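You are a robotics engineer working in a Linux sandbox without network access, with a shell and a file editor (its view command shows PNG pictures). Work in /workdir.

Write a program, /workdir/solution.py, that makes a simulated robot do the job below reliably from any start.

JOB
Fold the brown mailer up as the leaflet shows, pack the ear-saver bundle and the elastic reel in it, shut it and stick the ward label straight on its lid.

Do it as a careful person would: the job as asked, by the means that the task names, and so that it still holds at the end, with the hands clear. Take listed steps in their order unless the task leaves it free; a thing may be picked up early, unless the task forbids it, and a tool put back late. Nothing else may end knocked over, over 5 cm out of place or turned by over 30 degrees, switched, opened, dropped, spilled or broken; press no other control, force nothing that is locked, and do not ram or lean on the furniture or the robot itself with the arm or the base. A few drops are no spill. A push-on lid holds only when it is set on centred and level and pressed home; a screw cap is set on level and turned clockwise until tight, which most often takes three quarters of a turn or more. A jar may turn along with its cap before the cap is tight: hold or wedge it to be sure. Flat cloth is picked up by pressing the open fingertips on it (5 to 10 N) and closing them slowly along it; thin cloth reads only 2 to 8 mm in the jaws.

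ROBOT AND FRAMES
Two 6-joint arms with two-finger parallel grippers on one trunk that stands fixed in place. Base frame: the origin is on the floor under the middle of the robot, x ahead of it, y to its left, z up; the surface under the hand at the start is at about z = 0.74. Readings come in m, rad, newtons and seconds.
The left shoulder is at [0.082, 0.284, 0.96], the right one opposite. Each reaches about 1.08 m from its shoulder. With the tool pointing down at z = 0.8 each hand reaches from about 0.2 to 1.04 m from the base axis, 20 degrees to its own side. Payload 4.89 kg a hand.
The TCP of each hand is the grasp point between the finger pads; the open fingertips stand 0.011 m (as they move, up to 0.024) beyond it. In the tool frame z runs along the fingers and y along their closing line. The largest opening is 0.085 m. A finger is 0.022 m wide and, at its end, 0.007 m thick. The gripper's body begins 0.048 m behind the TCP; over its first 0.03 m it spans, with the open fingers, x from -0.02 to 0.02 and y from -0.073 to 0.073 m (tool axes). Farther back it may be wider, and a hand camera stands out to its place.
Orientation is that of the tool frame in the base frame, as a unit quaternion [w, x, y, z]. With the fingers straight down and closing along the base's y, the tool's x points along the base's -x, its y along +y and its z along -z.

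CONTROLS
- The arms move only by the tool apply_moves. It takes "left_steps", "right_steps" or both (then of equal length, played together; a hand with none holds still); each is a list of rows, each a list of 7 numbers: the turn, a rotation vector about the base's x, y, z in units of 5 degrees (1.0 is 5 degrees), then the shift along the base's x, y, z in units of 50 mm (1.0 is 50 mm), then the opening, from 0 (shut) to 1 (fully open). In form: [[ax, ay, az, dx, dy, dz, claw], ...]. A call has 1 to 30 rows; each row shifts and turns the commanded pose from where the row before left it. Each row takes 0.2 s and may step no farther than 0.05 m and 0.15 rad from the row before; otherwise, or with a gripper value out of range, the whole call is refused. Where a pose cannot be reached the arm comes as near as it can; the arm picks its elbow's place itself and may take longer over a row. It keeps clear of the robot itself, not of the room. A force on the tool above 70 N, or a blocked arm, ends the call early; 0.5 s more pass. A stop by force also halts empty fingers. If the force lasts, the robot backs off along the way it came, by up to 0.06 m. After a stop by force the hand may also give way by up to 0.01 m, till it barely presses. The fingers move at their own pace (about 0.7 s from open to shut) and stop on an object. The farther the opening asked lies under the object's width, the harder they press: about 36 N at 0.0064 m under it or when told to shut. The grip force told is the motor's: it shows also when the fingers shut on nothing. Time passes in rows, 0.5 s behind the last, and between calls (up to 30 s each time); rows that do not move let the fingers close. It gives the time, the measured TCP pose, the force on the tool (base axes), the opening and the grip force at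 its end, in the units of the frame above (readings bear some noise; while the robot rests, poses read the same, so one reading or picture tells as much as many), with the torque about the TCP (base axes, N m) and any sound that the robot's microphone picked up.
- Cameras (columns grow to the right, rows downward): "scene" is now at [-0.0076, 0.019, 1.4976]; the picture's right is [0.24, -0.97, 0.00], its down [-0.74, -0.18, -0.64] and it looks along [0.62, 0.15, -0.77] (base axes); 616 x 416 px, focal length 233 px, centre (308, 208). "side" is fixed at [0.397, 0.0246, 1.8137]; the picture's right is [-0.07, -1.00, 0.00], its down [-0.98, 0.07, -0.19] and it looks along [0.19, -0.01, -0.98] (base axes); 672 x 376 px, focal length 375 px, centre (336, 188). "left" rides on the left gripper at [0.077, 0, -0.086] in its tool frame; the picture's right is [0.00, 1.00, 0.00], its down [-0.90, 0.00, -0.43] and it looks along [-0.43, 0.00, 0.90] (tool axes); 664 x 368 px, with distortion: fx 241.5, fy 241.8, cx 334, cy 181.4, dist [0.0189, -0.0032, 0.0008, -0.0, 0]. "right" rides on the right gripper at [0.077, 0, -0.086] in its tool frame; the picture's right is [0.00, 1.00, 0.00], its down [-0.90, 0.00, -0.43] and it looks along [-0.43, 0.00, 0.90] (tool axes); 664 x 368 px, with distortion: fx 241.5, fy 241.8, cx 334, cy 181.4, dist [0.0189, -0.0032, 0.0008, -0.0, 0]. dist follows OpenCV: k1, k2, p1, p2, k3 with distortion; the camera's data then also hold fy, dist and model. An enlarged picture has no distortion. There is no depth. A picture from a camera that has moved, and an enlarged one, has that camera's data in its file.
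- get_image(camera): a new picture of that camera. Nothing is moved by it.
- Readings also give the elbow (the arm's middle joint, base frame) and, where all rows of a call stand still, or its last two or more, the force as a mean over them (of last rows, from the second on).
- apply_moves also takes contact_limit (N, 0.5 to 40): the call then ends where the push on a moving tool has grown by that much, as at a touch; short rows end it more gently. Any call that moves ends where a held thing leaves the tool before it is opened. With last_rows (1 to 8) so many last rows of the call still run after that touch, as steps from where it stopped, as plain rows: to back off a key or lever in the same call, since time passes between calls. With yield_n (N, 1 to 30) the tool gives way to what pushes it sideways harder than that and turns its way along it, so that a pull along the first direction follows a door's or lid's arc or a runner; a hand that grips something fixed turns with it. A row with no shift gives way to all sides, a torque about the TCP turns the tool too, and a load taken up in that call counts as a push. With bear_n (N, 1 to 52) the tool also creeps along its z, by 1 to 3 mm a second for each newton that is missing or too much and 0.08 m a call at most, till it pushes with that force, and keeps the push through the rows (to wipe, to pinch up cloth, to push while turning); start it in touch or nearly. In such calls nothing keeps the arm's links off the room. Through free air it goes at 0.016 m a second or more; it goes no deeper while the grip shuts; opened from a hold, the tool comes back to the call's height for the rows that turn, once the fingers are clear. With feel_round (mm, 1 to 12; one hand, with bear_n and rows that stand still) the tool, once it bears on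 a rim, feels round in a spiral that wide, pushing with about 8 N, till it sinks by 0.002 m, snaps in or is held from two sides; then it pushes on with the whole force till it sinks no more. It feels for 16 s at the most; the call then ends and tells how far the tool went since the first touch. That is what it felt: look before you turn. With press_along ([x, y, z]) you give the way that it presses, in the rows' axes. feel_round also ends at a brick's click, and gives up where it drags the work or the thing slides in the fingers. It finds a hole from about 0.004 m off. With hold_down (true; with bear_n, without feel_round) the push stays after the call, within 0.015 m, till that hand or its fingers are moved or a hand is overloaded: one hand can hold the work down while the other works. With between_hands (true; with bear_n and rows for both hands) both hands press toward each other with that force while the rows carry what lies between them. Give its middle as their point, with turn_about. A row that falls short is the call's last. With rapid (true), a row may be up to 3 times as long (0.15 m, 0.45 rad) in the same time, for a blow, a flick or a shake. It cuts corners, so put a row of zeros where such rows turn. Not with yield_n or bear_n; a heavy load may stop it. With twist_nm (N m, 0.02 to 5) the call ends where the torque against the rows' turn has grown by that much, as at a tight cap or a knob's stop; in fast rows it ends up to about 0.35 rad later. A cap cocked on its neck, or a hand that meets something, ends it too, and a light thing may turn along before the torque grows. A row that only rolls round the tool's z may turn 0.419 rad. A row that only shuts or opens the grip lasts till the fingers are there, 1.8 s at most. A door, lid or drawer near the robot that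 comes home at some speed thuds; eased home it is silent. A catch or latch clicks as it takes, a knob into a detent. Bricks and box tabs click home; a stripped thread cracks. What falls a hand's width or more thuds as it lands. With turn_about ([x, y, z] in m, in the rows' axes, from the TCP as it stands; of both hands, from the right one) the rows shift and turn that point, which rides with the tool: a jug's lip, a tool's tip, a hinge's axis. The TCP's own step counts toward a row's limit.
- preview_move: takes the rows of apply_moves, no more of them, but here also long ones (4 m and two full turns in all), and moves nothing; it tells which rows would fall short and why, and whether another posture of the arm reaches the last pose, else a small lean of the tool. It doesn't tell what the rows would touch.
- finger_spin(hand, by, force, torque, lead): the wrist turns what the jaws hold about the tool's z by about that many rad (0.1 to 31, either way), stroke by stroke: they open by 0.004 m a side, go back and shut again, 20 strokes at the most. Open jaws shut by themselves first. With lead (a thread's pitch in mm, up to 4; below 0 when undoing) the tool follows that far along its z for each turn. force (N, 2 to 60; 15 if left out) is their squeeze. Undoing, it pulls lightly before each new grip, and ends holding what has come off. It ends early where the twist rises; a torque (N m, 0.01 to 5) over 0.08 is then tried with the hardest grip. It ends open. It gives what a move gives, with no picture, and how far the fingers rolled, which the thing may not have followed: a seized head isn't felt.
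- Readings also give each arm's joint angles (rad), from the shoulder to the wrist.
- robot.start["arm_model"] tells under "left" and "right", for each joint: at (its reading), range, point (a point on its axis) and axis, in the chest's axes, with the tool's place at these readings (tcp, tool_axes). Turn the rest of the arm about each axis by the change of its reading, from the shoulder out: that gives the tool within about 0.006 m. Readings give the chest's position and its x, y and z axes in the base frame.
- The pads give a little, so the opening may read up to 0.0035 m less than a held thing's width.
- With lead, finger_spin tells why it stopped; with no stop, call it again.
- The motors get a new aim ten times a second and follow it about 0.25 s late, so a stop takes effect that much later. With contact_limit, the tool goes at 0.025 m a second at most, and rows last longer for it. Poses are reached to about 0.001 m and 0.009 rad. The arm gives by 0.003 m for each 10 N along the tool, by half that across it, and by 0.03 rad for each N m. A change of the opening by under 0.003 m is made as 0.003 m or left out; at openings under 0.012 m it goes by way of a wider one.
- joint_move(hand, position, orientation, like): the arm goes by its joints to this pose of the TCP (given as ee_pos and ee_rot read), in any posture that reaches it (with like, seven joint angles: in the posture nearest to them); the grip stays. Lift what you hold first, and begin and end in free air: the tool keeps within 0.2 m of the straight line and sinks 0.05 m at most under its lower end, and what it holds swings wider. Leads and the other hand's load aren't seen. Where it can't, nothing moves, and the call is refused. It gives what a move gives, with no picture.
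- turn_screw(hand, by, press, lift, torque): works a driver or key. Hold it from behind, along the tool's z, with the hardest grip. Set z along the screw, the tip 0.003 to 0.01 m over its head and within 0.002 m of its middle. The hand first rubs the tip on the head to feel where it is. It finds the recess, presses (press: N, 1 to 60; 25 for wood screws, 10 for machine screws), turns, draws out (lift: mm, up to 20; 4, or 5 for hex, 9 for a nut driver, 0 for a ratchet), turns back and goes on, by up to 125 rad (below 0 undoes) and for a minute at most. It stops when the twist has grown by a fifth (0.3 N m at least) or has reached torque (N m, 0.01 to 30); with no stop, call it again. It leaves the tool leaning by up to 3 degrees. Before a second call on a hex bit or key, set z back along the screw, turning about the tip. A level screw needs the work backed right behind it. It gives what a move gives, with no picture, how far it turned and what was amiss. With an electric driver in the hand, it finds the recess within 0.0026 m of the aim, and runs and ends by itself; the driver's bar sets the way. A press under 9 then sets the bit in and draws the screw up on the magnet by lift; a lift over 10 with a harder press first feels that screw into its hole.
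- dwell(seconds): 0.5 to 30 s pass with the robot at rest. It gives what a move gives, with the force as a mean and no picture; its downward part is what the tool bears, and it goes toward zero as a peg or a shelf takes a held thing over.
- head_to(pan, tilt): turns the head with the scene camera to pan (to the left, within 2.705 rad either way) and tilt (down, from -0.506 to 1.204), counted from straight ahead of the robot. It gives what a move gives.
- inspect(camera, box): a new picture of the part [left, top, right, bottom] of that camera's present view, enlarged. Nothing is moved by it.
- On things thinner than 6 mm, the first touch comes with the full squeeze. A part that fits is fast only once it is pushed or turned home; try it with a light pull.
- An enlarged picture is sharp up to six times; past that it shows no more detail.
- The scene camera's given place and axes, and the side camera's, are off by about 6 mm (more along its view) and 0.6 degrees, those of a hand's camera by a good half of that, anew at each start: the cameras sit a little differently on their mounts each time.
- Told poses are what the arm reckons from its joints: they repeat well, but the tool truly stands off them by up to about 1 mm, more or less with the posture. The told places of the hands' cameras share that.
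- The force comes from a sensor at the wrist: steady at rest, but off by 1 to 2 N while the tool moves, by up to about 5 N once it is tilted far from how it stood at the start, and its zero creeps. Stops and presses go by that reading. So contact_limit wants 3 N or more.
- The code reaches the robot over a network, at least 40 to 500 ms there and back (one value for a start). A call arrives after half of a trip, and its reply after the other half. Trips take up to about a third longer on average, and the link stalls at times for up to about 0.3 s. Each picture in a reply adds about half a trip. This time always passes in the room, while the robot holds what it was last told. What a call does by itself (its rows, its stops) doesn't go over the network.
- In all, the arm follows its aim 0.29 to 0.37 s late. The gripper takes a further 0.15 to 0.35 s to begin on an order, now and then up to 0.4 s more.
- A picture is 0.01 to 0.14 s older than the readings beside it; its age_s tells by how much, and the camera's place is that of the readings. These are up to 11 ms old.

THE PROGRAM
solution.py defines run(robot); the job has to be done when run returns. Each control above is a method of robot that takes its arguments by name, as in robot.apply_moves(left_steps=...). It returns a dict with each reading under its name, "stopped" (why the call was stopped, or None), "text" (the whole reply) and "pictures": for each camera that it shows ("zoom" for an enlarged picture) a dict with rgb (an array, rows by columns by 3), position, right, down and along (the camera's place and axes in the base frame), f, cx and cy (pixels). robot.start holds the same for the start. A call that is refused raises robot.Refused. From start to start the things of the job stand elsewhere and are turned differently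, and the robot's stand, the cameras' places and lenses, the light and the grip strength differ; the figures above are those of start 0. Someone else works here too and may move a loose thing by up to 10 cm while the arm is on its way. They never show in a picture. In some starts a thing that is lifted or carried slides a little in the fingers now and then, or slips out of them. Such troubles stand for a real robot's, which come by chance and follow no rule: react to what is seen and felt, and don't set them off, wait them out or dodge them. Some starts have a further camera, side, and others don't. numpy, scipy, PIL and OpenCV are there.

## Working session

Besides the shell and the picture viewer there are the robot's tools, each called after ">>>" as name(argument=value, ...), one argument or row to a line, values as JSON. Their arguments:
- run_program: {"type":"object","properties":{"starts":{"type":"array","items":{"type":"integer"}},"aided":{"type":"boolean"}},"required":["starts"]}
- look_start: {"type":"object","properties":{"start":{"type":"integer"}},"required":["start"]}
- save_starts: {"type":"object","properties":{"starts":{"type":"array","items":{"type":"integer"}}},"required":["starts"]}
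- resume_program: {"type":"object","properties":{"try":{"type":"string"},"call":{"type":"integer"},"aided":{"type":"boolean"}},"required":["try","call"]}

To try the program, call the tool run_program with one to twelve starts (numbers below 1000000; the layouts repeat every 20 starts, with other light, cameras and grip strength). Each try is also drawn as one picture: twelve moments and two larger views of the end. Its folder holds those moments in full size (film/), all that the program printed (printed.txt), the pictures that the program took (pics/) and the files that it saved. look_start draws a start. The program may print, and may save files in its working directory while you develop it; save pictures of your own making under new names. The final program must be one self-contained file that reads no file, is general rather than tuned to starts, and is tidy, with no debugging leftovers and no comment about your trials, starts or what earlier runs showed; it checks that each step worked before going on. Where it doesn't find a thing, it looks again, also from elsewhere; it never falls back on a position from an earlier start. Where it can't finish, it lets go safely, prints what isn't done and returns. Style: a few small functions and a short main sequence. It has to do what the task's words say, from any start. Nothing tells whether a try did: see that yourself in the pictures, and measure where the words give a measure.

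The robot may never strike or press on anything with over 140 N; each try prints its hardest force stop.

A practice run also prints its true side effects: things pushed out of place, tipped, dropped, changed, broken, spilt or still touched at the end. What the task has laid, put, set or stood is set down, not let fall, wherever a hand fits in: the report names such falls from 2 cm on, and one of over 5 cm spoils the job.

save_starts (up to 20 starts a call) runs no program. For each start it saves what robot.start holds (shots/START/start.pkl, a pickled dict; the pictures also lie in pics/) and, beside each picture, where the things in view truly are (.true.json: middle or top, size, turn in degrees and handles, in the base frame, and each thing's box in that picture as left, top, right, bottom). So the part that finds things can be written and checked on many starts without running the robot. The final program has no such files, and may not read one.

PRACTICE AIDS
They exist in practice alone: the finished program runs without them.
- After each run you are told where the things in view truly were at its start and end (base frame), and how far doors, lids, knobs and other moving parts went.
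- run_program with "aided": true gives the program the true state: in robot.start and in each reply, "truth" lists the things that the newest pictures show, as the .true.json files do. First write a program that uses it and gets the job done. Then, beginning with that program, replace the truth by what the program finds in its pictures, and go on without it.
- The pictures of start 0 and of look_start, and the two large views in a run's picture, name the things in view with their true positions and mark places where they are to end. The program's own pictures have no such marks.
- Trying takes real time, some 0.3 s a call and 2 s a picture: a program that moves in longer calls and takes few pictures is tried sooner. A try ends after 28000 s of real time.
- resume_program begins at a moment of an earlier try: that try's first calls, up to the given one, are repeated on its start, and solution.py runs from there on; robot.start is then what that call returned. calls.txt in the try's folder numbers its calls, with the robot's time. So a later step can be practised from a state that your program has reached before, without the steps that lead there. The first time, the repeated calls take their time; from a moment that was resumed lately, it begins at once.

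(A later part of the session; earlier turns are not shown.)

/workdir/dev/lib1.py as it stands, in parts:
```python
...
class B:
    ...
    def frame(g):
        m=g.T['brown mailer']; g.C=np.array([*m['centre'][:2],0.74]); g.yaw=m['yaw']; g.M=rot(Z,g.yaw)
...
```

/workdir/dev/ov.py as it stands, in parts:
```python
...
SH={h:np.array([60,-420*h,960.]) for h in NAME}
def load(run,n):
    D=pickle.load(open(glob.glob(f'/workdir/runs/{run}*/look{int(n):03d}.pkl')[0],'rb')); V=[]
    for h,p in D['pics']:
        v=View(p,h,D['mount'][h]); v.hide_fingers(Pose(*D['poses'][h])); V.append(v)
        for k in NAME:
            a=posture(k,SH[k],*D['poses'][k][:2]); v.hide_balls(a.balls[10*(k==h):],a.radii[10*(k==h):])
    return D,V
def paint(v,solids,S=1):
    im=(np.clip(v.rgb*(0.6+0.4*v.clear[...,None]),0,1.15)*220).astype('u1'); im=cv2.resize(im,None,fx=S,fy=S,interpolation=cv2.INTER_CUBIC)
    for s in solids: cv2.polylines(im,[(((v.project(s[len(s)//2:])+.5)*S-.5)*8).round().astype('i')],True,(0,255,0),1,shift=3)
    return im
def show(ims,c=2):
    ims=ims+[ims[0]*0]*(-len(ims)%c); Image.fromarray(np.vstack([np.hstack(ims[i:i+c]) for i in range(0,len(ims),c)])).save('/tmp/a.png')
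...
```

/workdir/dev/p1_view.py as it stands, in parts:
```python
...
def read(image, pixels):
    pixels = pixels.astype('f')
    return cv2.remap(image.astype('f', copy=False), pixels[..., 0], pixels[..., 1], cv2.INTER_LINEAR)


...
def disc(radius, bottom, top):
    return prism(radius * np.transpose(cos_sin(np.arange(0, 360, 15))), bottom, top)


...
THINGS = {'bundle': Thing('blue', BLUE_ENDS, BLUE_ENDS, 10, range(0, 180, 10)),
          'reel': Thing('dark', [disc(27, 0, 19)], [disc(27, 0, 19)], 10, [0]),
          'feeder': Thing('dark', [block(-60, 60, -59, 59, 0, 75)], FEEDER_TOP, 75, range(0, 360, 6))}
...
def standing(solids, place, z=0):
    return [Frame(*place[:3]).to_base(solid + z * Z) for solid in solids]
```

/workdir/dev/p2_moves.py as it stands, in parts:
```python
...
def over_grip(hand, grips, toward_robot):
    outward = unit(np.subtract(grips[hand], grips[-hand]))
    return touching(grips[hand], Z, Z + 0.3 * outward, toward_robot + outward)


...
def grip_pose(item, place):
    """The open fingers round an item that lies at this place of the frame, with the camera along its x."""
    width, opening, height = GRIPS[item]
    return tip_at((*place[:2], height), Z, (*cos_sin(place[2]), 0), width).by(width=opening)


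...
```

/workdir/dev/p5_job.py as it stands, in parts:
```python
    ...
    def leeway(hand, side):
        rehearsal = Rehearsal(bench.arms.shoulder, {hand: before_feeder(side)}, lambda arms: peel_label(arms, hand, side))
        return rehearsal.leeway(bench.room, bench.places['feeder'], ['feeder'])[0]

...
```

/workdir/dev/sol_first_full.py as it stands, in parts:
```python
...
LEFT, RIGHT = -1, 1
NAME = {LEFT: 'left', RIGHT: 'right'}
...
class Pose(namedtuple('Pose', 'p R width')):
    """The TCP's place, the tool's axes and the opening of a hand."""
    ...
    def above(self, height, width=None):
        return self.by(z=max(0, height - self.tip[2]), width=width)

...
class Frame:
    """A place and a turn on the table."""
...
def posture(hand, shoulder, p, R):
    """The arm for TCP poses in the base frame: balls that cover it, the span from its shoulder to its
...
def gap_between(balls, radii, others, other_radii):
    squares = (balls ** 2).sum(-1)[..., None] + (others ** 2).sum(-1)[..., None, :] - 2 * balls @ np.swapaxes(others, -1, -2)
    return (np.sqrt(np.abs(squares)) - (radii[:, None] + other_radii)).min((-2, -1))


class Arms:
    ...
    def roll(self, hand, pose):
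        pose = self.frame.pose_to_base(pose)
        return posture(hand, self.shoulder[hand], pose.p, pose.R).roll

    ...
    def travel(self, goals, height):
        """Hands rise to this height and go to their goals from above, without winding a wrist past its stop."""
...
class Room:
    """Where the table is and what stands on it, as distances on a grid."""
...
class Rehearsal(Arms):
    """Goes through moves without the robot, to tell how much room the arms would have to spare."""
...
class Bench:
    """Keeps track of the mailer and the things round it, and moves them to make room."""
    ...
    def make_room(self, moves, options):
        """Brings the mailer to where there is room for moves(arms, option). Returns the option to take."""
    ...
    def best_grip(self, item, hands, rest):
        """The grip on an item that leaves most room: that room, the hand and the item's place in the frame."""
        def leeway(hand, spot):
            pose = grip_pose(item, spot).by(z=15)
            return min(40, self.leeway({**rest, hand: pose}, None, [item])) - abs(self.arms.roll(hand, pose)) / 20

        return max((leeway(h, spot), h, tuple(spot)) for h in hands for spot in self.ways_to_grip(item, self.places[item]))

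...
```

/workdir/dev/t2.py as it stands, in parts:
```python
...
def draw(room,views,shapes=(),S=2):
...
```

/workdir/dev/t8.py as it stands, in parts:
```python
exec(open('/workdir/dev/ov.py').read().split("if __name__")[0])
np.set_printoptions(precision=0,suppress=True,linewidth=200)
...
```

```bash
cd /workdir/dev && ./lg 50 | grep -v "^#[0-9]*  drag" | cut -c1-200 | awk '/^## /{n=0} {print}' | head -150
```

```text
## 050_start40
#6 find bundle [432 422 24]err[-0.1 1.0 -0.2]
#6 find reel [527 383 -8]err[-1.1 -0.7 0.0]
#6 find feeder [873 -153 312]err[-0.6 -1.6 -3.1]
== 0 call 7 t=13 wall=33
#10 meas [656 121 78] q0.47 err[1.3 -1.2 0.0]  
  #13 STOP in row 5 (left hand): the force on the tool passed its limit at 70 
#13 FAIL Failed('an arm did not get there: stopped in row 5 (left hand): the force on the tool passed its limit at 70 N (the readings are from after the stop); the comma @ fold_walls make_room drag_to
 #14 end  err[66.0 2.3 29.0]
## 050_start42
#6 find bundle [785 246 101]err[4.0 8.5 -0.3]
#6 find reel [640 301 20]err[6.1 5.4 0.0]
#6 find feeder [774 -366 245]err[-1.0 -0.6 1.1]
== 0 call 7 t=16 wall=37
#10 meas [620 -37 25] q0.62 err[2.0 -2.0 -0.2]  
#16 meas [599 -44 -5] q0.69 err[2.1 -0.3 -0.2]  
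#19 meas [600 -44 -5] q0.57 err[2.8 0.3 -0.3]  
#25 meas [575 -62 -19] q0.65 err[2.4 1.6 0.4]  
#26 room [575 -62 -19] 1 
#35 cal err[0.3 -0.6 0.1]
#59 meas [573 -64 -18] q0.85 err[0.7 -0.6 -0.4] [68 19] bw=20 fw=68
#71 meas [572 -71 -17] q0.86 err[0.3 -1.3 0.5] [66 96 -2] lbe=-33
== 1 call 72 t=176 wall=348
#84 meas [542 -24 -86] q0.72 err[0.5 0.1 -0.0]  
#85 room [542 -24 -86] -1 
#87 meas [542 -25 -86] q0.88 err[0.9 -0.2 -0.0] [67 91] 
#92 meas [544 -27 -86] q0.85 err[1.5 0.5 -0.1] [90] rbe=-32
 #100 fold_ears bw=85 lbe=79 lfe=82 err[0.4 -0.4 -0.1]
  #109 STOP in row 1 (left hand): the held thing left the tool; the commanded p
 #118 roll_side bw=86 lbe=83 liw=64 low=51 lwt=45 err[1.4 -0.5 -0.1]
#118 FAIL Failed('the left side wall did not click home') @ fold_sides 
 #119 end bw=86 lbe=83 liw=64 low=51 lwt=45 err[1.4 -0.5 -0.1]
## 050_start43
#6 find bundle [308 -58 52]err[8.2 2.9 -0.3]
#6 find reel [522 -81 3]err[7.9 2.7 0.0]
#6 find feeder [550 -718 306]err[10.1 6.0 -0.2]
== 0 call 7 t=16 wall=38
#10 meas [337 -404 284] q0.84 err[1.5 4.9 0.4]  
#16 meas [352 -323 291] q0.81 err[2.9 6.2 -0.1]  
#19 meas [350 -322 291] q0.88 err[1.9 4.8 -0.3]  
#25 meas [404 -317 280] q0.85 err[1.9 6.2 0.2]  
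#26 FAIL Failed('an arm did not get there: out of reach') @ fold_walls make_room clear_away pick travel fly_both move_both play 
 #27 end  err[1.9 6.2 0.2]
## 050_start47
#6 find bundle [409 149 171]err[-1.5 -1.8 -1.5]
#6 find reel [704 294 -75]err[-0.3 -3.0 0.0]
#6 find feeder [943 -269 -43]err[-3.3 -6.7 -4.1]
== 0 call 7 t=14 wall=34
#10 meas [701 -60 19] q0.54 err[-3.0 0.5 -1.0]  
#16 meas [698 -65 -2] q0.57 err[1.3 -0.4 -0.0]  
#19 meas [696 -64 -2] q0.58 err[-1.2 0.7 -0.4]  
#25 meas [674 -75 -22] q0.49 err[0.3 -1.1 0.3]  
#28 meas [670 -73 -22] q0.67 err[-4.2 -0.7 0.1]  
#34 meas [671 -59 -55] q0.60 err[-3.3 0.6 -0.7]  
#37 meas [674 -65 -54] q0.53 err[3.3 0.3 -0.1]  
#43 meas [634 -45 -84] q0.51 err[-2.3 0.0 -1.4]  
#46 meas [630 -47 -84] q0.57 err[-0.1 -4.1 -0.7]  
#52 meas [638 -46 -95] q0.53 err[1.2 -3.9 -0.2]  
#55 meas [638 -46 -95] q0.55 err[1.0 -4.1 -0.3]  
#61 meas [634 -32 -105] q0.56 err[1.1 -3.4 -0.7]  
#64 meas [635 -32 -105] q0.60 err[0.8 -3.4 -0.7]  
#70 meas [637 -28 -112] q0.61 err[1.0 -2.6 0.1]  
#71 room [637 -28 -112] -1 
#80 cal err[0.4 -0.2 0.1]
#104 meas [641 -29 -113] q0.87 err[-0.2 0.1 0.3] [67 20] bw=20 fw=68
#116 meas [636 -27 -114] q0.79 err[1.0 -0.6 -0.1] [64 97 -3] rbe=-34
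== 1 call 117 t=302 wall=646
#128 meas [639 -54 -82] q0.55 err[0.2 -0.1 -0.4]  
#129 room [639 -54 -82] -1 
#131 meas [638 -54 -82] q0.76 err[0.3 -0.7 -0.3] [68 92] 
#136 meas [638 -58 -83] q0.85 err[0.5 -1.7 -0.7] [91] rbe=-34
 #144 fold_ears bw=84 lbe=79 lfe=83 err[0.5 -1.7 -0.7]
  #154 heard: click, click
 #159 roll_side  err[-0.5 -1.5 0.3]
#165 meas [641 -56 -84] q0.69 err[-1.7 1.1 -0.6] [90] 
 #173 fold_ears rbe=79 rfe=83 err[-0.8 -0.0 -0.6]
  #181 STOP in row 9 (right hand): the held thing left the tool; the commanded 
  #186 heard: click, click
 #191 roll_side  err[-2.8 0.2 -0.6]
#196 meas [641 -59 -83] q0.84 err[0.6 -0.4 0.4] [-0 0] 
== 2 call 197 t=472 wall=1088
#198 room [641 -59 -83] (-1, (1, 1), -1) 
#200 find bundle [-236 -202 256]err[1.2 -0.1 0.1]
#202 find bundle [-236 -200 256]err[1.6 1.3 0.0]
#213 inbox bundle [-0 -26 180]err[1.7 -1.2 0.5]
#216 meas [641 -59 -83] q0.80 err[0.6 0.3 0.3]  
#218 find reel [-344 107 80]err[0.8 -0.3 0.0]
#220 find reel [-344 106 91]err[1.1 -0.9 -0.0]
#231 inbox reel [1 21 0]err[0.9 0.3 -0.0]
#234 meas [641 -59 -83] q0.82 err[0.7 0.1 0.3]  
== 3 call 235 t=539 wall=1207
 #252 fold_wings llw=104 rlw=172 err[1.4 -2.0 2.3]
  #257 STOP in row 2 (left hand): the held thing left the tool; the commanded p
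#260 meas [642 -57 -82] q0.89 err[-0.8 -1.4 -0.2] [6 110] llw=103 l=6 rlw=103 tf=113
 #267 shut_lid llw=103 rlw=103 err[-0.8 -1.4 -0.2]
#274 meas [641 -59 -82] q0.80 err[0.7 -3.4 -0.3] [90] llw=103 rlw=103
== 4 call 275 t=631 wall=1474
#277 find feeder [-3 2 365]err[-0.9 -5.1 0.7]
#277 label [0.3 5.3 -0.6]
#285 meas [641 -61 -83] q0.77 err[2.2 -3.7 -0.7]  
#287 label [-0.2 2.6 -1.2]
#309 meas [641 -59 -82] q0.81 err[0.7 -2.9 0.1] [92] llw=103 rlw=103
#309 label [5.3 1.0 -0.7]
== 5 call 310 t=710 wall=1669
## 050_start53
#6 find bundle [280 -130 75]err[1.6 1.3 0.1]
#6 find reel [438 -109 2]err[1.7 0.1 -0.0]
#6 find feeder [404 -824 258]err[-5.2 1.5 -1.0]
== 0 call 7 t=15 wall=39
#9 find bundle [-265 -136 -185]err[0.7 -0.8 -1.0]
#11 find bundle [-265 -133 -182]err[0.8 2.4 2.2]
#22 find bundle [203 162 -259]err[-3.5 1.6 -0.5]
#22 carried bundle [480 -650 0]
#23 FAIL Failed('an arm did not get there: out of reach') @ fold_walls make_room clear_away pick travel fly_both move_both play 
 #24 end  err[-2.2 0.2 -0.0]
## 050_start55
#6 find bundle [583 206 23]err[-5.7 -0.8 -0.1]
#6 find reel [449 219 6]err[-4.2 1.1 0.0]
#6 find feeder [1402 -639 501]err[421.3 -357.1 -151.7]
== 0 call 7 t=14 wall=36
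#10 meas [701 -51 83] q0.64 err[1.3 3.5 0.5]  
#16 meas [709 -57 115] q0.60 err[2.8 1.6 0.7]  
#19 meas [709 -57 115] q0.62 err[3.4 2.2 0.7]  
#25 meas [711 -11 140] q0.63 err[1.8 1.0 0.9]  
#28 meas [711 -9 140] q0.59 err[3.2 -0.4 0.8]  
#34 meas [639 -4 171] q0.51 err[2.7 -2.3 -0.4]  
#37 meas [638 -5 171] q0.62 err[3.5 -1.8 -0.1]  
#43 meas [613 -39 204] q0.58 err[1.7 -3.4 0.3]  
#46 meas [612 -41 204] q0.68 err[3.6 -1.4 0.4]  
#52 meas [588 -93 221] q0.71 err[3.6 -2.1 1.0]  
#55 meas [587 -93 221] q0.66 err[3.9 -2.5 0.8]  
#61 meas [575 -111 230] q0.68 err[2.9 -2.1 0.2]  
#62 room [575 -111 230] -1 Lroom8
#71 cal err[-1.1 0.0 -0.4]
#95 meas [580 -108 229] q0.90 err[-1.9 -1.1 -0.4] [68 19] bw=20 fw=67
#107 meas [577 -105 228] q0.84 err[-0.8 -0.1 -0.3] [63 97 -1] rbe=-35
== 1 call 108 t=292 wall=590
#120 meas [611 -204 278] q0.55 err[-0.6 -0.5 -0.2]  
#121 room [611 -204 278] -1 Lroom15
#123 meas [611 -204 278] q0.74 err[-0.2 -0.9 -0.1] [68 91] 
#128 meas [614 -207 277] q0.81 err[1.1 0.3 -0.6] [90] rbe=-35
 #136 fold_ears bw=86 lbe=79 lfe=82 err[-0.0 -0.5 -0.6]
  #146 heard: click, click
 #151 roll_side  err[-0.0 -0.5 -0.6]
#157 meas [615 -206 277] q0.66 err[-2.4 -0.1 -0.1] [89] 
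 #165 fold_ears rbe=82 rfe=82 err[-3.4 0.0 -0.1]
  #175 heard: click, click
 #180 roll_side  err[-3.3 1.0 -0.1]
#185 meas [615 -209 277] q0.72 err[-0.3 0.7 -0.3] [0 0] 
== 2 call 186 t=457 wall=1015
```

```bash
cd /workdir && ls runs | tail -8; ls runs/050_start40*/ | head -30
```

```text
048_start54
049_start54
050_start40
050_start42
050_start43
050_start47
050_start53
050_start55
calls.txt
ck_0.pkl
film
film.png
log.txt
look003.pkl
look006.pkl
look010.pkl
pics
printed.txt
solution.py
```

```bash
cd /workdir/dev && ./lg 50 | tail -22 | cut -c1-220; cat ../runs/050_start40/calls.txt | tail -8 | cut -c1-400; cat ov.py
```

```text
 #180 roll_side  err[-3.3 1.0 -0.1]
#185 meas [615 -209 277] q0.72 err[-0.3 0.7 -0.3] [0 0] 
== 2 call 186 t=457 wall=1015
#196 meas [634 -196 283] q0.71 err[0.0 0.1 -0.6]  
#197 room [634 -196 283] (1, (1, 1), -1) 
#199 find bundle [-401 51 -261]err[1.3 1.9 -0.3]
#201 find bundle [-401 53 -261]err[1.2 3.5 -0.3]
#212 inbox bundle [-1 -28 -181]err[1.0 -0.4 -0.9]
#215 meas [633 -196 283] q0.71 err[-0.1 0.2 -1.5]  
#217 find reel [-442 -85 -284]err[1.4 0.6 0.0]
#219 find reel [-441 -85 -275]err[2.0 1.3 -0.0]
#230 inbox reel [1 21 0]err[1.1 3.7 0.0]
#233 meas [633 -196 282] q0.73 err[-0.4 0.2 -1.6]  
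== 3 call 234 t=549 wall=1168
 #251 fold_wings llw=172 rlw=104 err[-2.5 -0.3 -1.6]
  #256 STOP in row 1 (right hand): the held thing left the tool; the commanded 
#259 meas [637 -197 281] q0.88 err[1.3 -0.2 -0.3] [8 110] llw=103 l=6 rlw=103 tf=112
 #266 shut_lid llw=103 rlw=103 err[1.0 -2.2 -1.3]
#273 meas [636 -196 282] q0.78 err[-0.6 -3.1 -0.5] [90] llw=103 rlw=103
== 4 call 274 t=637 wall=1399
#275 FAIL Failed('an arm did not get there: out of reach') @ stick_label fetch_label travel fly_both move_both play 
 #276 end llw=103 err[-872.7 -131.5 -140.7]
9 29.5 s get_image
10 29.6 s get_image
11 33.4 s apply_moves
12 34.8 s apply_moves
13 36.6 s apply_moves
14 36.7 s get_image
15 40.9 s apply_moves
16 44.9 s apply_moves
"""overlay: python ov.py run_start:look[:k=v,...] ...  (draws model with the truth or given folds)"""
for f in('p0_base','p1_view','p2_moves','p3_plan'): exec(open(f'/workdir/dev/{f}.py').read())
import pickle,sys,glob
from PIL import Image
SH={h:np.array([60,-420*h,960.]) for h in NAME}
def load(run,n):
    D=pickle.load(open(glob.glob(f'/workdir/runs/{run}*/look{int(n):03d}.pkl')[0],'rb')); V=[]
    for h,p in D['pics']:
        v=View(p,h,D['mount'][h]); v.hide_fingers(Pose(*D['poses'][h])); V.append(v)
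        for k in NAME:
            a=posture(k,SH[k],*D['poses'][k][:2]); v.hide_balls(a.balls[10*(k==h):],a.radii[10*(k==h):])
    return D,V
def paint(v,solids,S=1):
    im=(np.clip(v.rgb*(0.6+0.4*v.clear[...,None]),0,1.15)*220).astype('u1'); im=cv2.resize(im,None,fx=S,fy=S,interpolation=cv2.INTER_CUBIC)
    for s in solids: cv2.polylines(im,[(((v.project(s[len(s)//2:])+.5)*S-.5)*8).round().astype('i')],True,(0,255,0),1,shift=3)
    return im
def show(ims,c=2):
    ims=ims+[ims[0]*0]*(-len(ims)%c); Image.fromarray(np.vstack([np.hstack(ims[i:i+c]) for i in range(0,len(ims),c)])).save('/tmp/a.png')
if __name__=='__main__':
    ims=[]
    for a in sys.argv[1:]:
        run,n,*r=a.split(':',2); D,V=load(run,n); folds={**D['folds'],**(eval(r[0]) if r else {})}
        ims+=[paint(v,standing(mailer(folds),D['frame'])) for v in V]
    show(ims)
```

```bash
cd /workdir/dev && cat t2.py | head -40; cat > t9.py <<'EOF'
import sys
exec(open('ov.py').read().split("if __name__")[0])
D1,V1=load('050_start55',3); D2,V2=load('050_start55',6)
views=V1+V2
sol=standing(THINGS['feeder'].solids,(1402,-639,501))
show([paint(v,sol) for v in views])
EOF
python t9.py
```

```text
for f in('p0_base','p1_view','p2_moves','p3_plan'): exec(open(f'/workdir/dev/{f}.py').read())
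import pickle,time,glob,sys
sys.path.insert(0,'/workdir/dev'); import truth as TR
from PIL import Image
np.set_printoptions(precision=0,suppress=True,linewidth=200)
SH={h:np.array([60,-420*h,960.]) for h in NAME}
def load(d):
    D=pickle.load(open(f'/workdir/runs/{d}/views.pkl','rb')); V=[]
    for tag,cam,p,P in D['views']:
        if cam=='scene': continue
        h=1 if cam=='right' else -1; v=View(p,h); v.hide_fingers(Pose(*P[h]))
        for k in NAME:
            a=posture(k,SH[k],P[k][0],P[k][1]); v.hide_balls(a.balls[10*(k==h):],a.radii[10*(k==h):])
        V.append(v)
    T={k:np.array([t['centre'][0]*1e3,t['centre'][1]*1e3,t.get('yaw',0)]) for k,t in TR.truth(int(d.split('start')[1])%20).items() if 'centre' in t}
    T['ward label'][:2]=Frame(*T['ward label']).to_base((0,47.5,0))[:2]
    return V,T
def draw(room,views,shapes=(),S=2):
    G=level_grid((700,0),1200,4,TABLE); w=sum(v.sample(v.clear,G) for v in views)+1e-3
    im=(sum(v.sample(v.rgb,G)*v.sample(v.clear,G)[...,None] for v in views)/w[...,None]*200).clip(0,255).astype('u1')
    m=room.look_up(room.things['tall'][1],G)<0; im[m]=im[m]//2+(100,0,0)
    m=np.abs(room.look_up(room.support,G))<9; im[m]=(0,200,0)
    for solids,c in shapes:
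        f=footprint(solids,G); im[(f-cv2.erode(f,np.ones((3,3))))>0]=c
    for h in NAME: im[np.linalg.norm((G-SH[h])[...,:2],axis=-1)<60]=(255,255,0)
    return np.ascontiguousarray(im.transpose(1,0,2)[::-1,::-1][150:490,80:520])
def world(): pass
```

View /tmp/a.png

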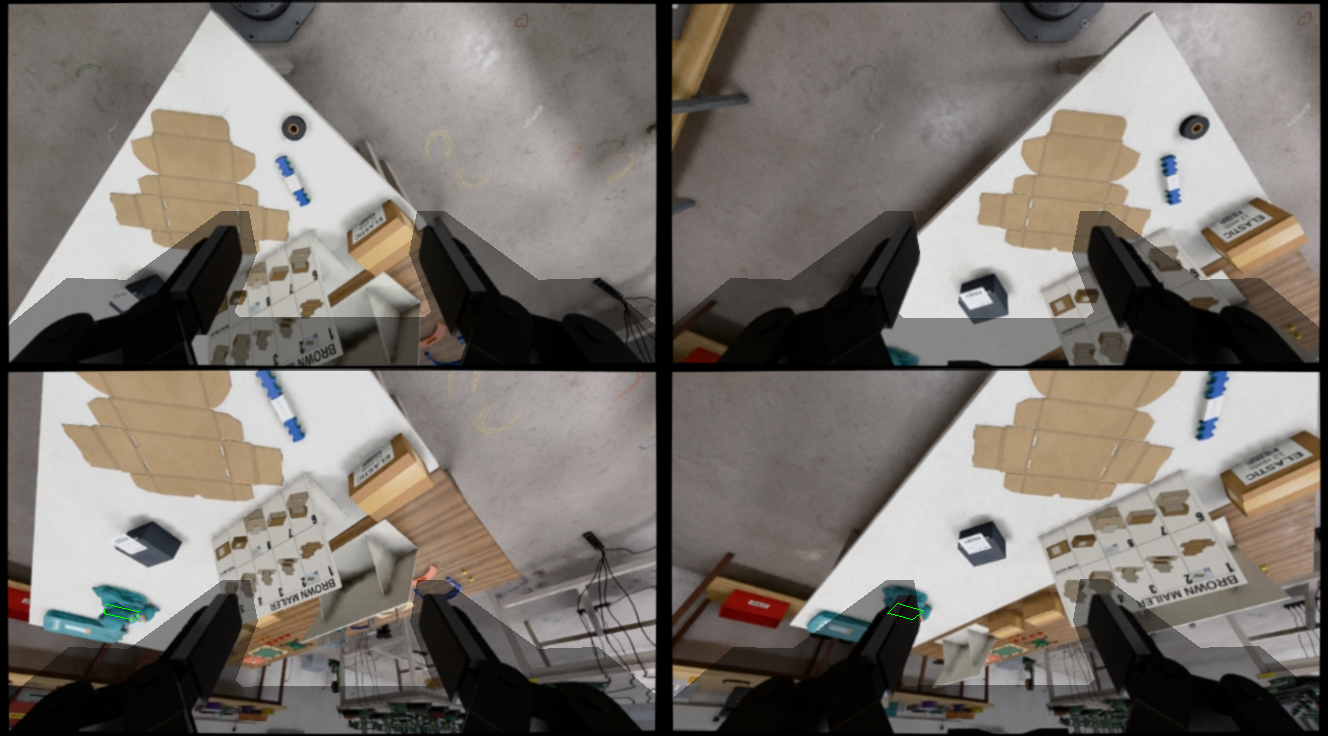

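```bash
cd /workdir/dev && cat > off.py <<'EOF'
"""offline bench from a run's checkpoint + look"""
exec(open('/workdir/dev/ov.py').read().split("if __name__")[0])
for f in('p4_bench','p5_job'): exec(open(f'/workdir/dev/{f}.py').read())
np.set_printoptions(precision=0,suppress=True,linewidth=200)
TERMS=['sup','tip']+[h+t for h in 'LR' for t in('far','near','roll','self','room','arm')]
class Fake(Arms):
    def __init__(s,poses,frame): s.shoulder=SH; s.frame=Frame(*frame); s.aims={h:Pose(*p) for h,p in poses.items()}; s.clicks=0; s.trace=[]
    def measured(s,h): return s.aims[h]
    def play(s,paths,**o):
        for row in zip(*paths.values()): s.aims.update(zip(paths,row)); s.trace.append(dict(s.aims))
def bench_at(run,ck,look):
    d=glob.glob(f'/workdir/runs/{run}*')[0]; D=pickle.load(open(f'{d}/ck_{ck}.pkl','rb')); L,V=load(run,look)
    b=Bench(Fake(L['poses'],L['frame'])); b.__dict__.update(D['bench']); b.room=Room.__new__(Room); b.room.__dict__.update(D['room']); b.folds=L['folds']; return b
def report(trace):
    P={h:posture(h,SH[h],np.array([t[h].p for t in trace]),np.array([t[h].R for t in trace])) for h in NAME}
    for h in NAME:
        a=P[h]; print(NAME[h],'span',a.span[::3],'\n roll',a.roll[::3],'\n self',gap_between(a.balls[:,:13],a.radii[:13],a.balls[:,-9:],a.radii[-9:])[::3])
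    print('arm',gap_between(P[1].balls,P[1].radii,P[-1].balls,P[-1].radii)[::3])
EOF
cat > t9.py <<'EOF'
exec(open('off.py').read())
for run,look in (('050_start43',25),('050_start53',22)):
    b=bench_at(run,0,look); a=b.arms
    print(run,{h:a.aims[h].p for h in NAME})
    for hands in ([LEFT],[RIGHT]):
        print(hands,b.best_grip('reel',hands,{}),b.best_grip('bundle',hands,{}))
    _,hand,spot=b.best_grip('reel',[RIGHT],{})
    a.travel({hand:grip_pose('reel',spot).above(200)},250); report(a.trace)
EOF
python t9.py; tail -5 ../runs/050_start43/calls.txt;  tail -6 ../runs/050_start53/calls.txt; ls ../runs/050_start53/film
```

```text
050_start43 {-1: array([ 474., -149., 1002.]), 1: array([ 482., -462., 1002.])}
[-1] (np.float64(39.52919727175158), -1, (np.float64(-215.5560151777055), np.float64(136.2004850350558), np.float64(-122.5305947021813))) (np.float64(35.99257943734965), -1, (np.float64(-260.749978613805), np.float64(-73.96206762223679), np.float64(-224.25010235504246)))
[1] (np.float64(-64.48666201039222), 1, (np.float64(-215.5560151777055), np.float64(136.2004850350558), np.float64(-62.530594702181304))) (np.float64(39.30395608253651), 1, (np.float64(-260.749978613805), np.float64(-73.96206762223679), np.float64(-44.25010235504246)))
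left span [582. 582. 582. 582. 582.] 
 roll [7. 7. 7. 7. 7.] 
 self [265. 265. 265. 265. 265.]
right span [451. 441. 463. 515. 514.] 
 roll [85. 63. 40. 17. 11.] 
 self [230. 225. 234. 252. 252.]
arm [231. 113.   5. -28. -32.]
050_start53 {-1: array([ 496.,  -60., 1240.]), 1: array([ 480., -650., 1003.])}
[-1] (np.float64(39.284138635859634), -1, (np.float64(-318.22051287370886), np.float64(17.375725637300686), np.float64(-107.20734095713883))) (np.float64(37.509742860697784), -1, (np.float64(-267.5027036236393), np.float64(-133.73197598806962), np.float64(-183.895543122331)))
[1] (np.float64(39.591994125259866), 1, (np.float64(-318.22051287370886), np.float64(17.375725637300686), np.float64(-47.207340957138825))) (np.float64(37.811477073839086), 1, (np.float64(-267.5027036236393), np.float64(-133.73197598806962), np.float64(-3.8955431223309915)))
left span [663. 663. 663. 663. 663. 663. 663. 663. 663. 663.] 
 roll [39. 39. 39. 39. 39. 39. 39. 39. 39. 39.] 
 self [261. 261. 261. 261. 261. 261. 261. 261. 261. 261.]
right span [460. 435. 416. 404. 399. 401. 409. 423. 443. 467.] 
 roll [-135. -117. -100.  -83.  -68.  -53.  -39.  -24.   -8.    8.] 
 self [232. 222. 213. 205. 202. 204. 208. 217. 225. 236.]
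arm [253. 254. 260. 263. 227. 174. 117.  61.   8. -23.]
25 74.8 s get_image
26 98.3 s apply_moves
27 98.7 s get_image
28 101.0 s apply_moves
29 103.5 s apply_moves
21 73.5 s apply_moves
22 73.6 s get_image
23 80.3 s apply_moves
24 80.3 s get_image
25 81.7 s apply_moves
26 83.4 s apply_moves
00_0s.png
01_5s.png
02_5s.png
03_15s.png
04_49s.png
05_55s.png
06_55s.png
07_64s.png
08_69s.png
09_80s.png
10_80s.png
11_83s.png
```

```bash
cd /workdir/dev && cat > t9.py <<'EOF'
exec(open('off.py').read())
b=bench_at('050_start40',0,10); a=b.arms
print({h:a.aims[h].p for h in NAME},a.frame.place)
from PIL import Image
import os
d='/workdir/runs/050_start40/film/'; fs=sorted(os.listdir(d)); print(fs)
ims=[np.array(Image.open(d+f).convert('RGB')) for f in fs[-5:-1]]; print(ims[0].shape)
show(ims)
EOF
python t9.py; cat ../runs/050_start40/printed.txt | head
```

```text
{-1: array([ 511.,  278., 1003.]), 1: array([ 703.,  -18., 1002.])} [656. 119.  78.]
['00_0s.png', '01_0s.png', '02_13s.png', '03_13s.png', '04_29s.png', '05_29s.png', '06_35s.png', '07_35s.png', '08_41s.png', '09_41s.png', '10_45s.png', '11_45s.png']
(400, 640, 3)
```

View /tmp/a.png

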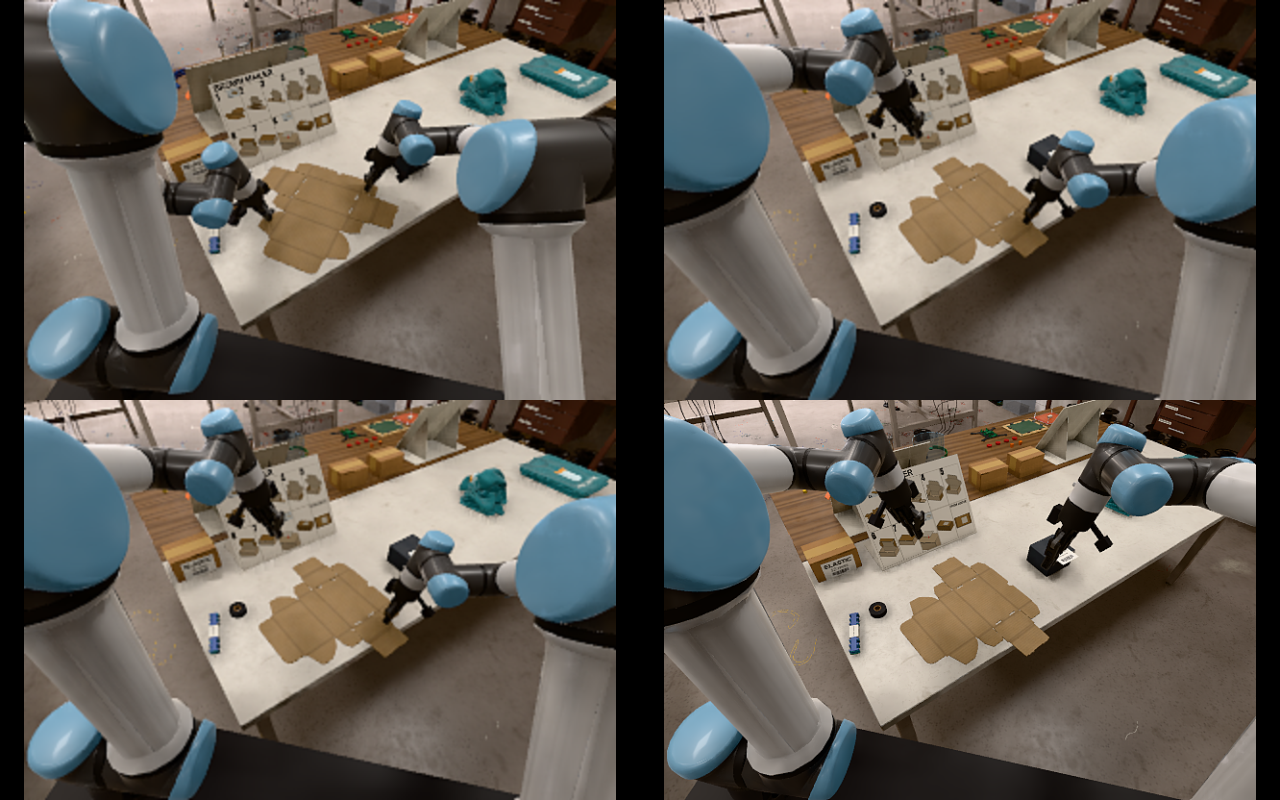

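```bash
cd /workdir/dev && cat > t9.py <<'EOF'
exec(open('off.py').read())
b=bench_at('050_start40',0,6); a=b.arms
D=pickle.load(open('/workdir/runs/050_start40/ck_0.pkl','rb')); a.frame=Frame(*D['frame']); print(a.frame.place)
class Stop(Exception): pass
b.measure=lambda *x:None
_drag=drag
def drag(arms,grips,*s):
    _drag(arms,grips,*s)
    if isinstance(arms,Fake):
        print(grips,s)
        for t in arms.trace[-26:-6]: print([t[h].tip for h in NAME])
        r=Rehearsal(SH,{h:over_grip(h,grips,s[0]).above(240) for h in NAME},lambda x:_drag(x,grips,*s)); print(r.leeway(b.room,arms.frame.place),[(t,round(float(x.min()))) for t,x in zip(TERMS,r.spare)])
        raise Stop
try: b.make_room(wall_moves,(RIGHT,LEFT))
except Stop: pass
views=load('050_start40',3)[1]+load('050_start40',6)[1]
exec('def draw'+open('t2.py').read().split('def draw')[1])
im=draw(b.room,views,[([t[h].tip+disc(8,0,0) for t in a.trace[-22:-8] for h in NAME],(0,0,255))]); Image.fromarray(im).resize((880,680)).save('/tmp/a.png')
EOF
python t9.py
```

```text
[656. 119.  78.]
{-1: array([120., 170.,   3.]), 1: array([-120.,  -70.,    3.])} (array([-0.,  1.,  0.]), array([ 0, 50,  0]), array([-39.,  -8.,   0.]), np.float64(-37.5))
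[array([ 511.,  323., 1042.]), array([ 619.,  -32., 1080.])]
[array([ 513.,  298., 1011.]), array([ 639.,  -28., 1055.])]
[array([515., 272., 980.]), array([ 659.,  -23., 1030.])]
[array([515., 272., 980.]), array([ 679.,  -18., 1005.])]
[array([515., 272., 980.]), array([699., -14., 980.])]
[array([515., 272., 980.]), array([699., -14., 980.])]
[array([515., 272., 937.]), array([699., -14., 937.])]
[array([515., 272., 893.]), array([699., -14., 893.])]
[array([515., 272., 850.]), array([699., -14., 850.])]
[array([515., 272., 818.]), array([699., -14., 818.])]
[array([515., 272., 786.]), array([699., -14., 785.])]
[array([515., 272., 754.]), array([699., -14., 753.])]
[array([515., 272., 750.]), array([699., -14., 749.])]
[array([515., 272., 745.]), array([699., -14., 745.])]
[array([515., 272., 741.]), array([699., -14., 741.])]
[array([542., 275., 741.]), array([672., -38., 741.])]
[array([570., 273., 741.]), array([644., -58., 741.])]
[array([600., 266., 741.]), array([614., -73., 741.])]
[array([630., 254., 741.]), array([584., -82., 741.])]
[array([659., 237., 741.]), array([555., -86., 741.])]
[18.] [('sup', 18), ('tip', 78), ('Lfar', 286), ('Lnear', 118), ('Lroll', 283), ('Lself', 120), ('Lroom', 32), ('Larm', 338), ('Rfar', 81), ('Rnear', 306), ('Rroll', 255), ('Rself', 228), ('Rroom', 67), ('Rarm', 319)]
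```

View /tmp/a.png

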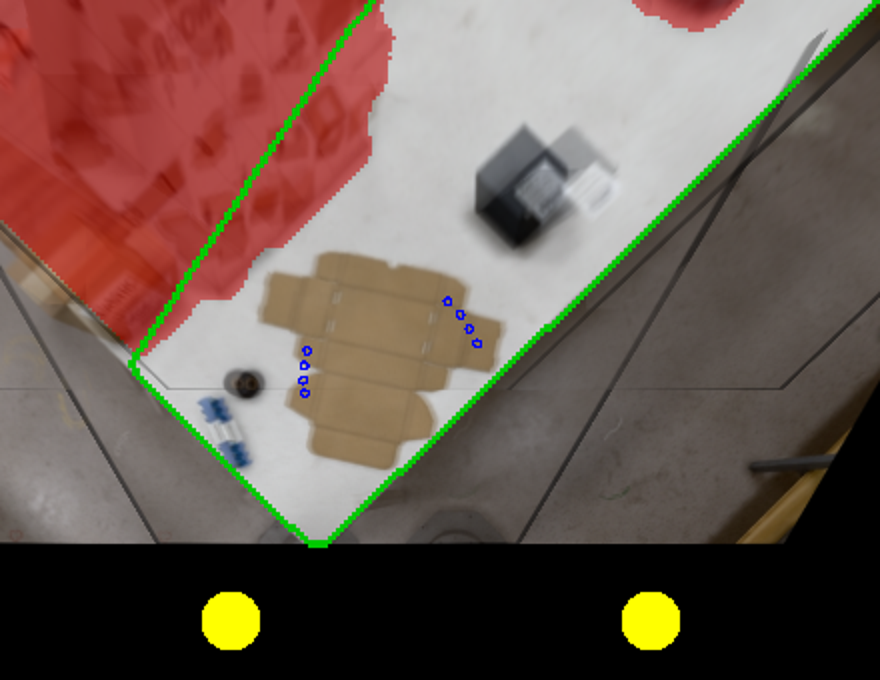

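```bash
cd /workdir/runs/050_start42 && ls film pics | tr '\n' ' ' | cut -c1-900; sed -n 100,122p calls.txt | tr '\n' ';'; sed -n 143,160p ../050_start47/calls.txt | tr '\n' ';'
```

```text
film: 00_0s.png 01_26s.png 02_45s.png 03_72s.png 04_93s.png 05_104s.png 06_124s.png 07_145s.png 08_187s.png 09_224s.png 10_253s.png 11_284s.png  pics: 000_left.json 000_left.png 000_right.json 000_right.png 000_scene.json 000_scene.png 000_side.json 000_side.png 002_left.json 002_left.png 003_right.json 003_right.png 006_left.json 006_left.png 007_right.json 007_right.png 012_left.json 012_left.png 013_right.json 013_right.png 019_left.json 019_left.png 020_right.json 020_right.png 023_left.json 023_left.png 024_right.json 024_right.png 030_left.json 030_left.png 031_right.json 031_right.png 035_left.json 035_left.png 036_right.json 036_right.png 039_left.json 039_left.png 040_right.json 040_right.png 042_left.json 042_left.png 043_right.json 043_right.png 075_right.json 075_right.png 090_left.json 090_left.png 091_right.json 091_right.png 105_left.json 105_left.png 106_right.json 106_ri
100 241.1 s get_image;101 243.7 s apply_moves;102 245.1 s apply_moves;103 246.8 s apply_moves;104 249.7 s apply_moves;105 252.5 s apply_moves;106 254.7 s apply_moves;107 257.0 s apply_moves;108 260.4 s apply_moves;109 261.7 s apply_moves;110 263.6 s apply_moves;111 265.4 s apply_moves;112 266.7 s apply_moves;113 268.5 s apply_moves;114 270.4 s apply_moves;115 272.2 s apply_moves;116 273.8 s apply_moves;117 275.8 s apply_moves;118 276.1 s get_image;119 276.5 s get_image;120 280.0 s apply_moves;121 284.3 s apply_moves;143 367.1 s apply_moves;144 367.4 s get_image;145 370.0 s apply_moves;146 371.5 s apply_moves;147 373.1 s apply_moves;148 376.0 s apply_moves;149 378.9 s apply_moves;150 381.1 s apply_moves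;151 383.4 s apply_moves;152 386.6 s apply_moves;153 388.7 s apply_moves;154 389.9 s apply_moves;155 392.4 s apply_moves;156 393.6 s apply_moves;157 395.3 s apply_moves;158 396.8 s apply_moves;159 397.1 s get_image;160 398.7 s apply_moves;
```

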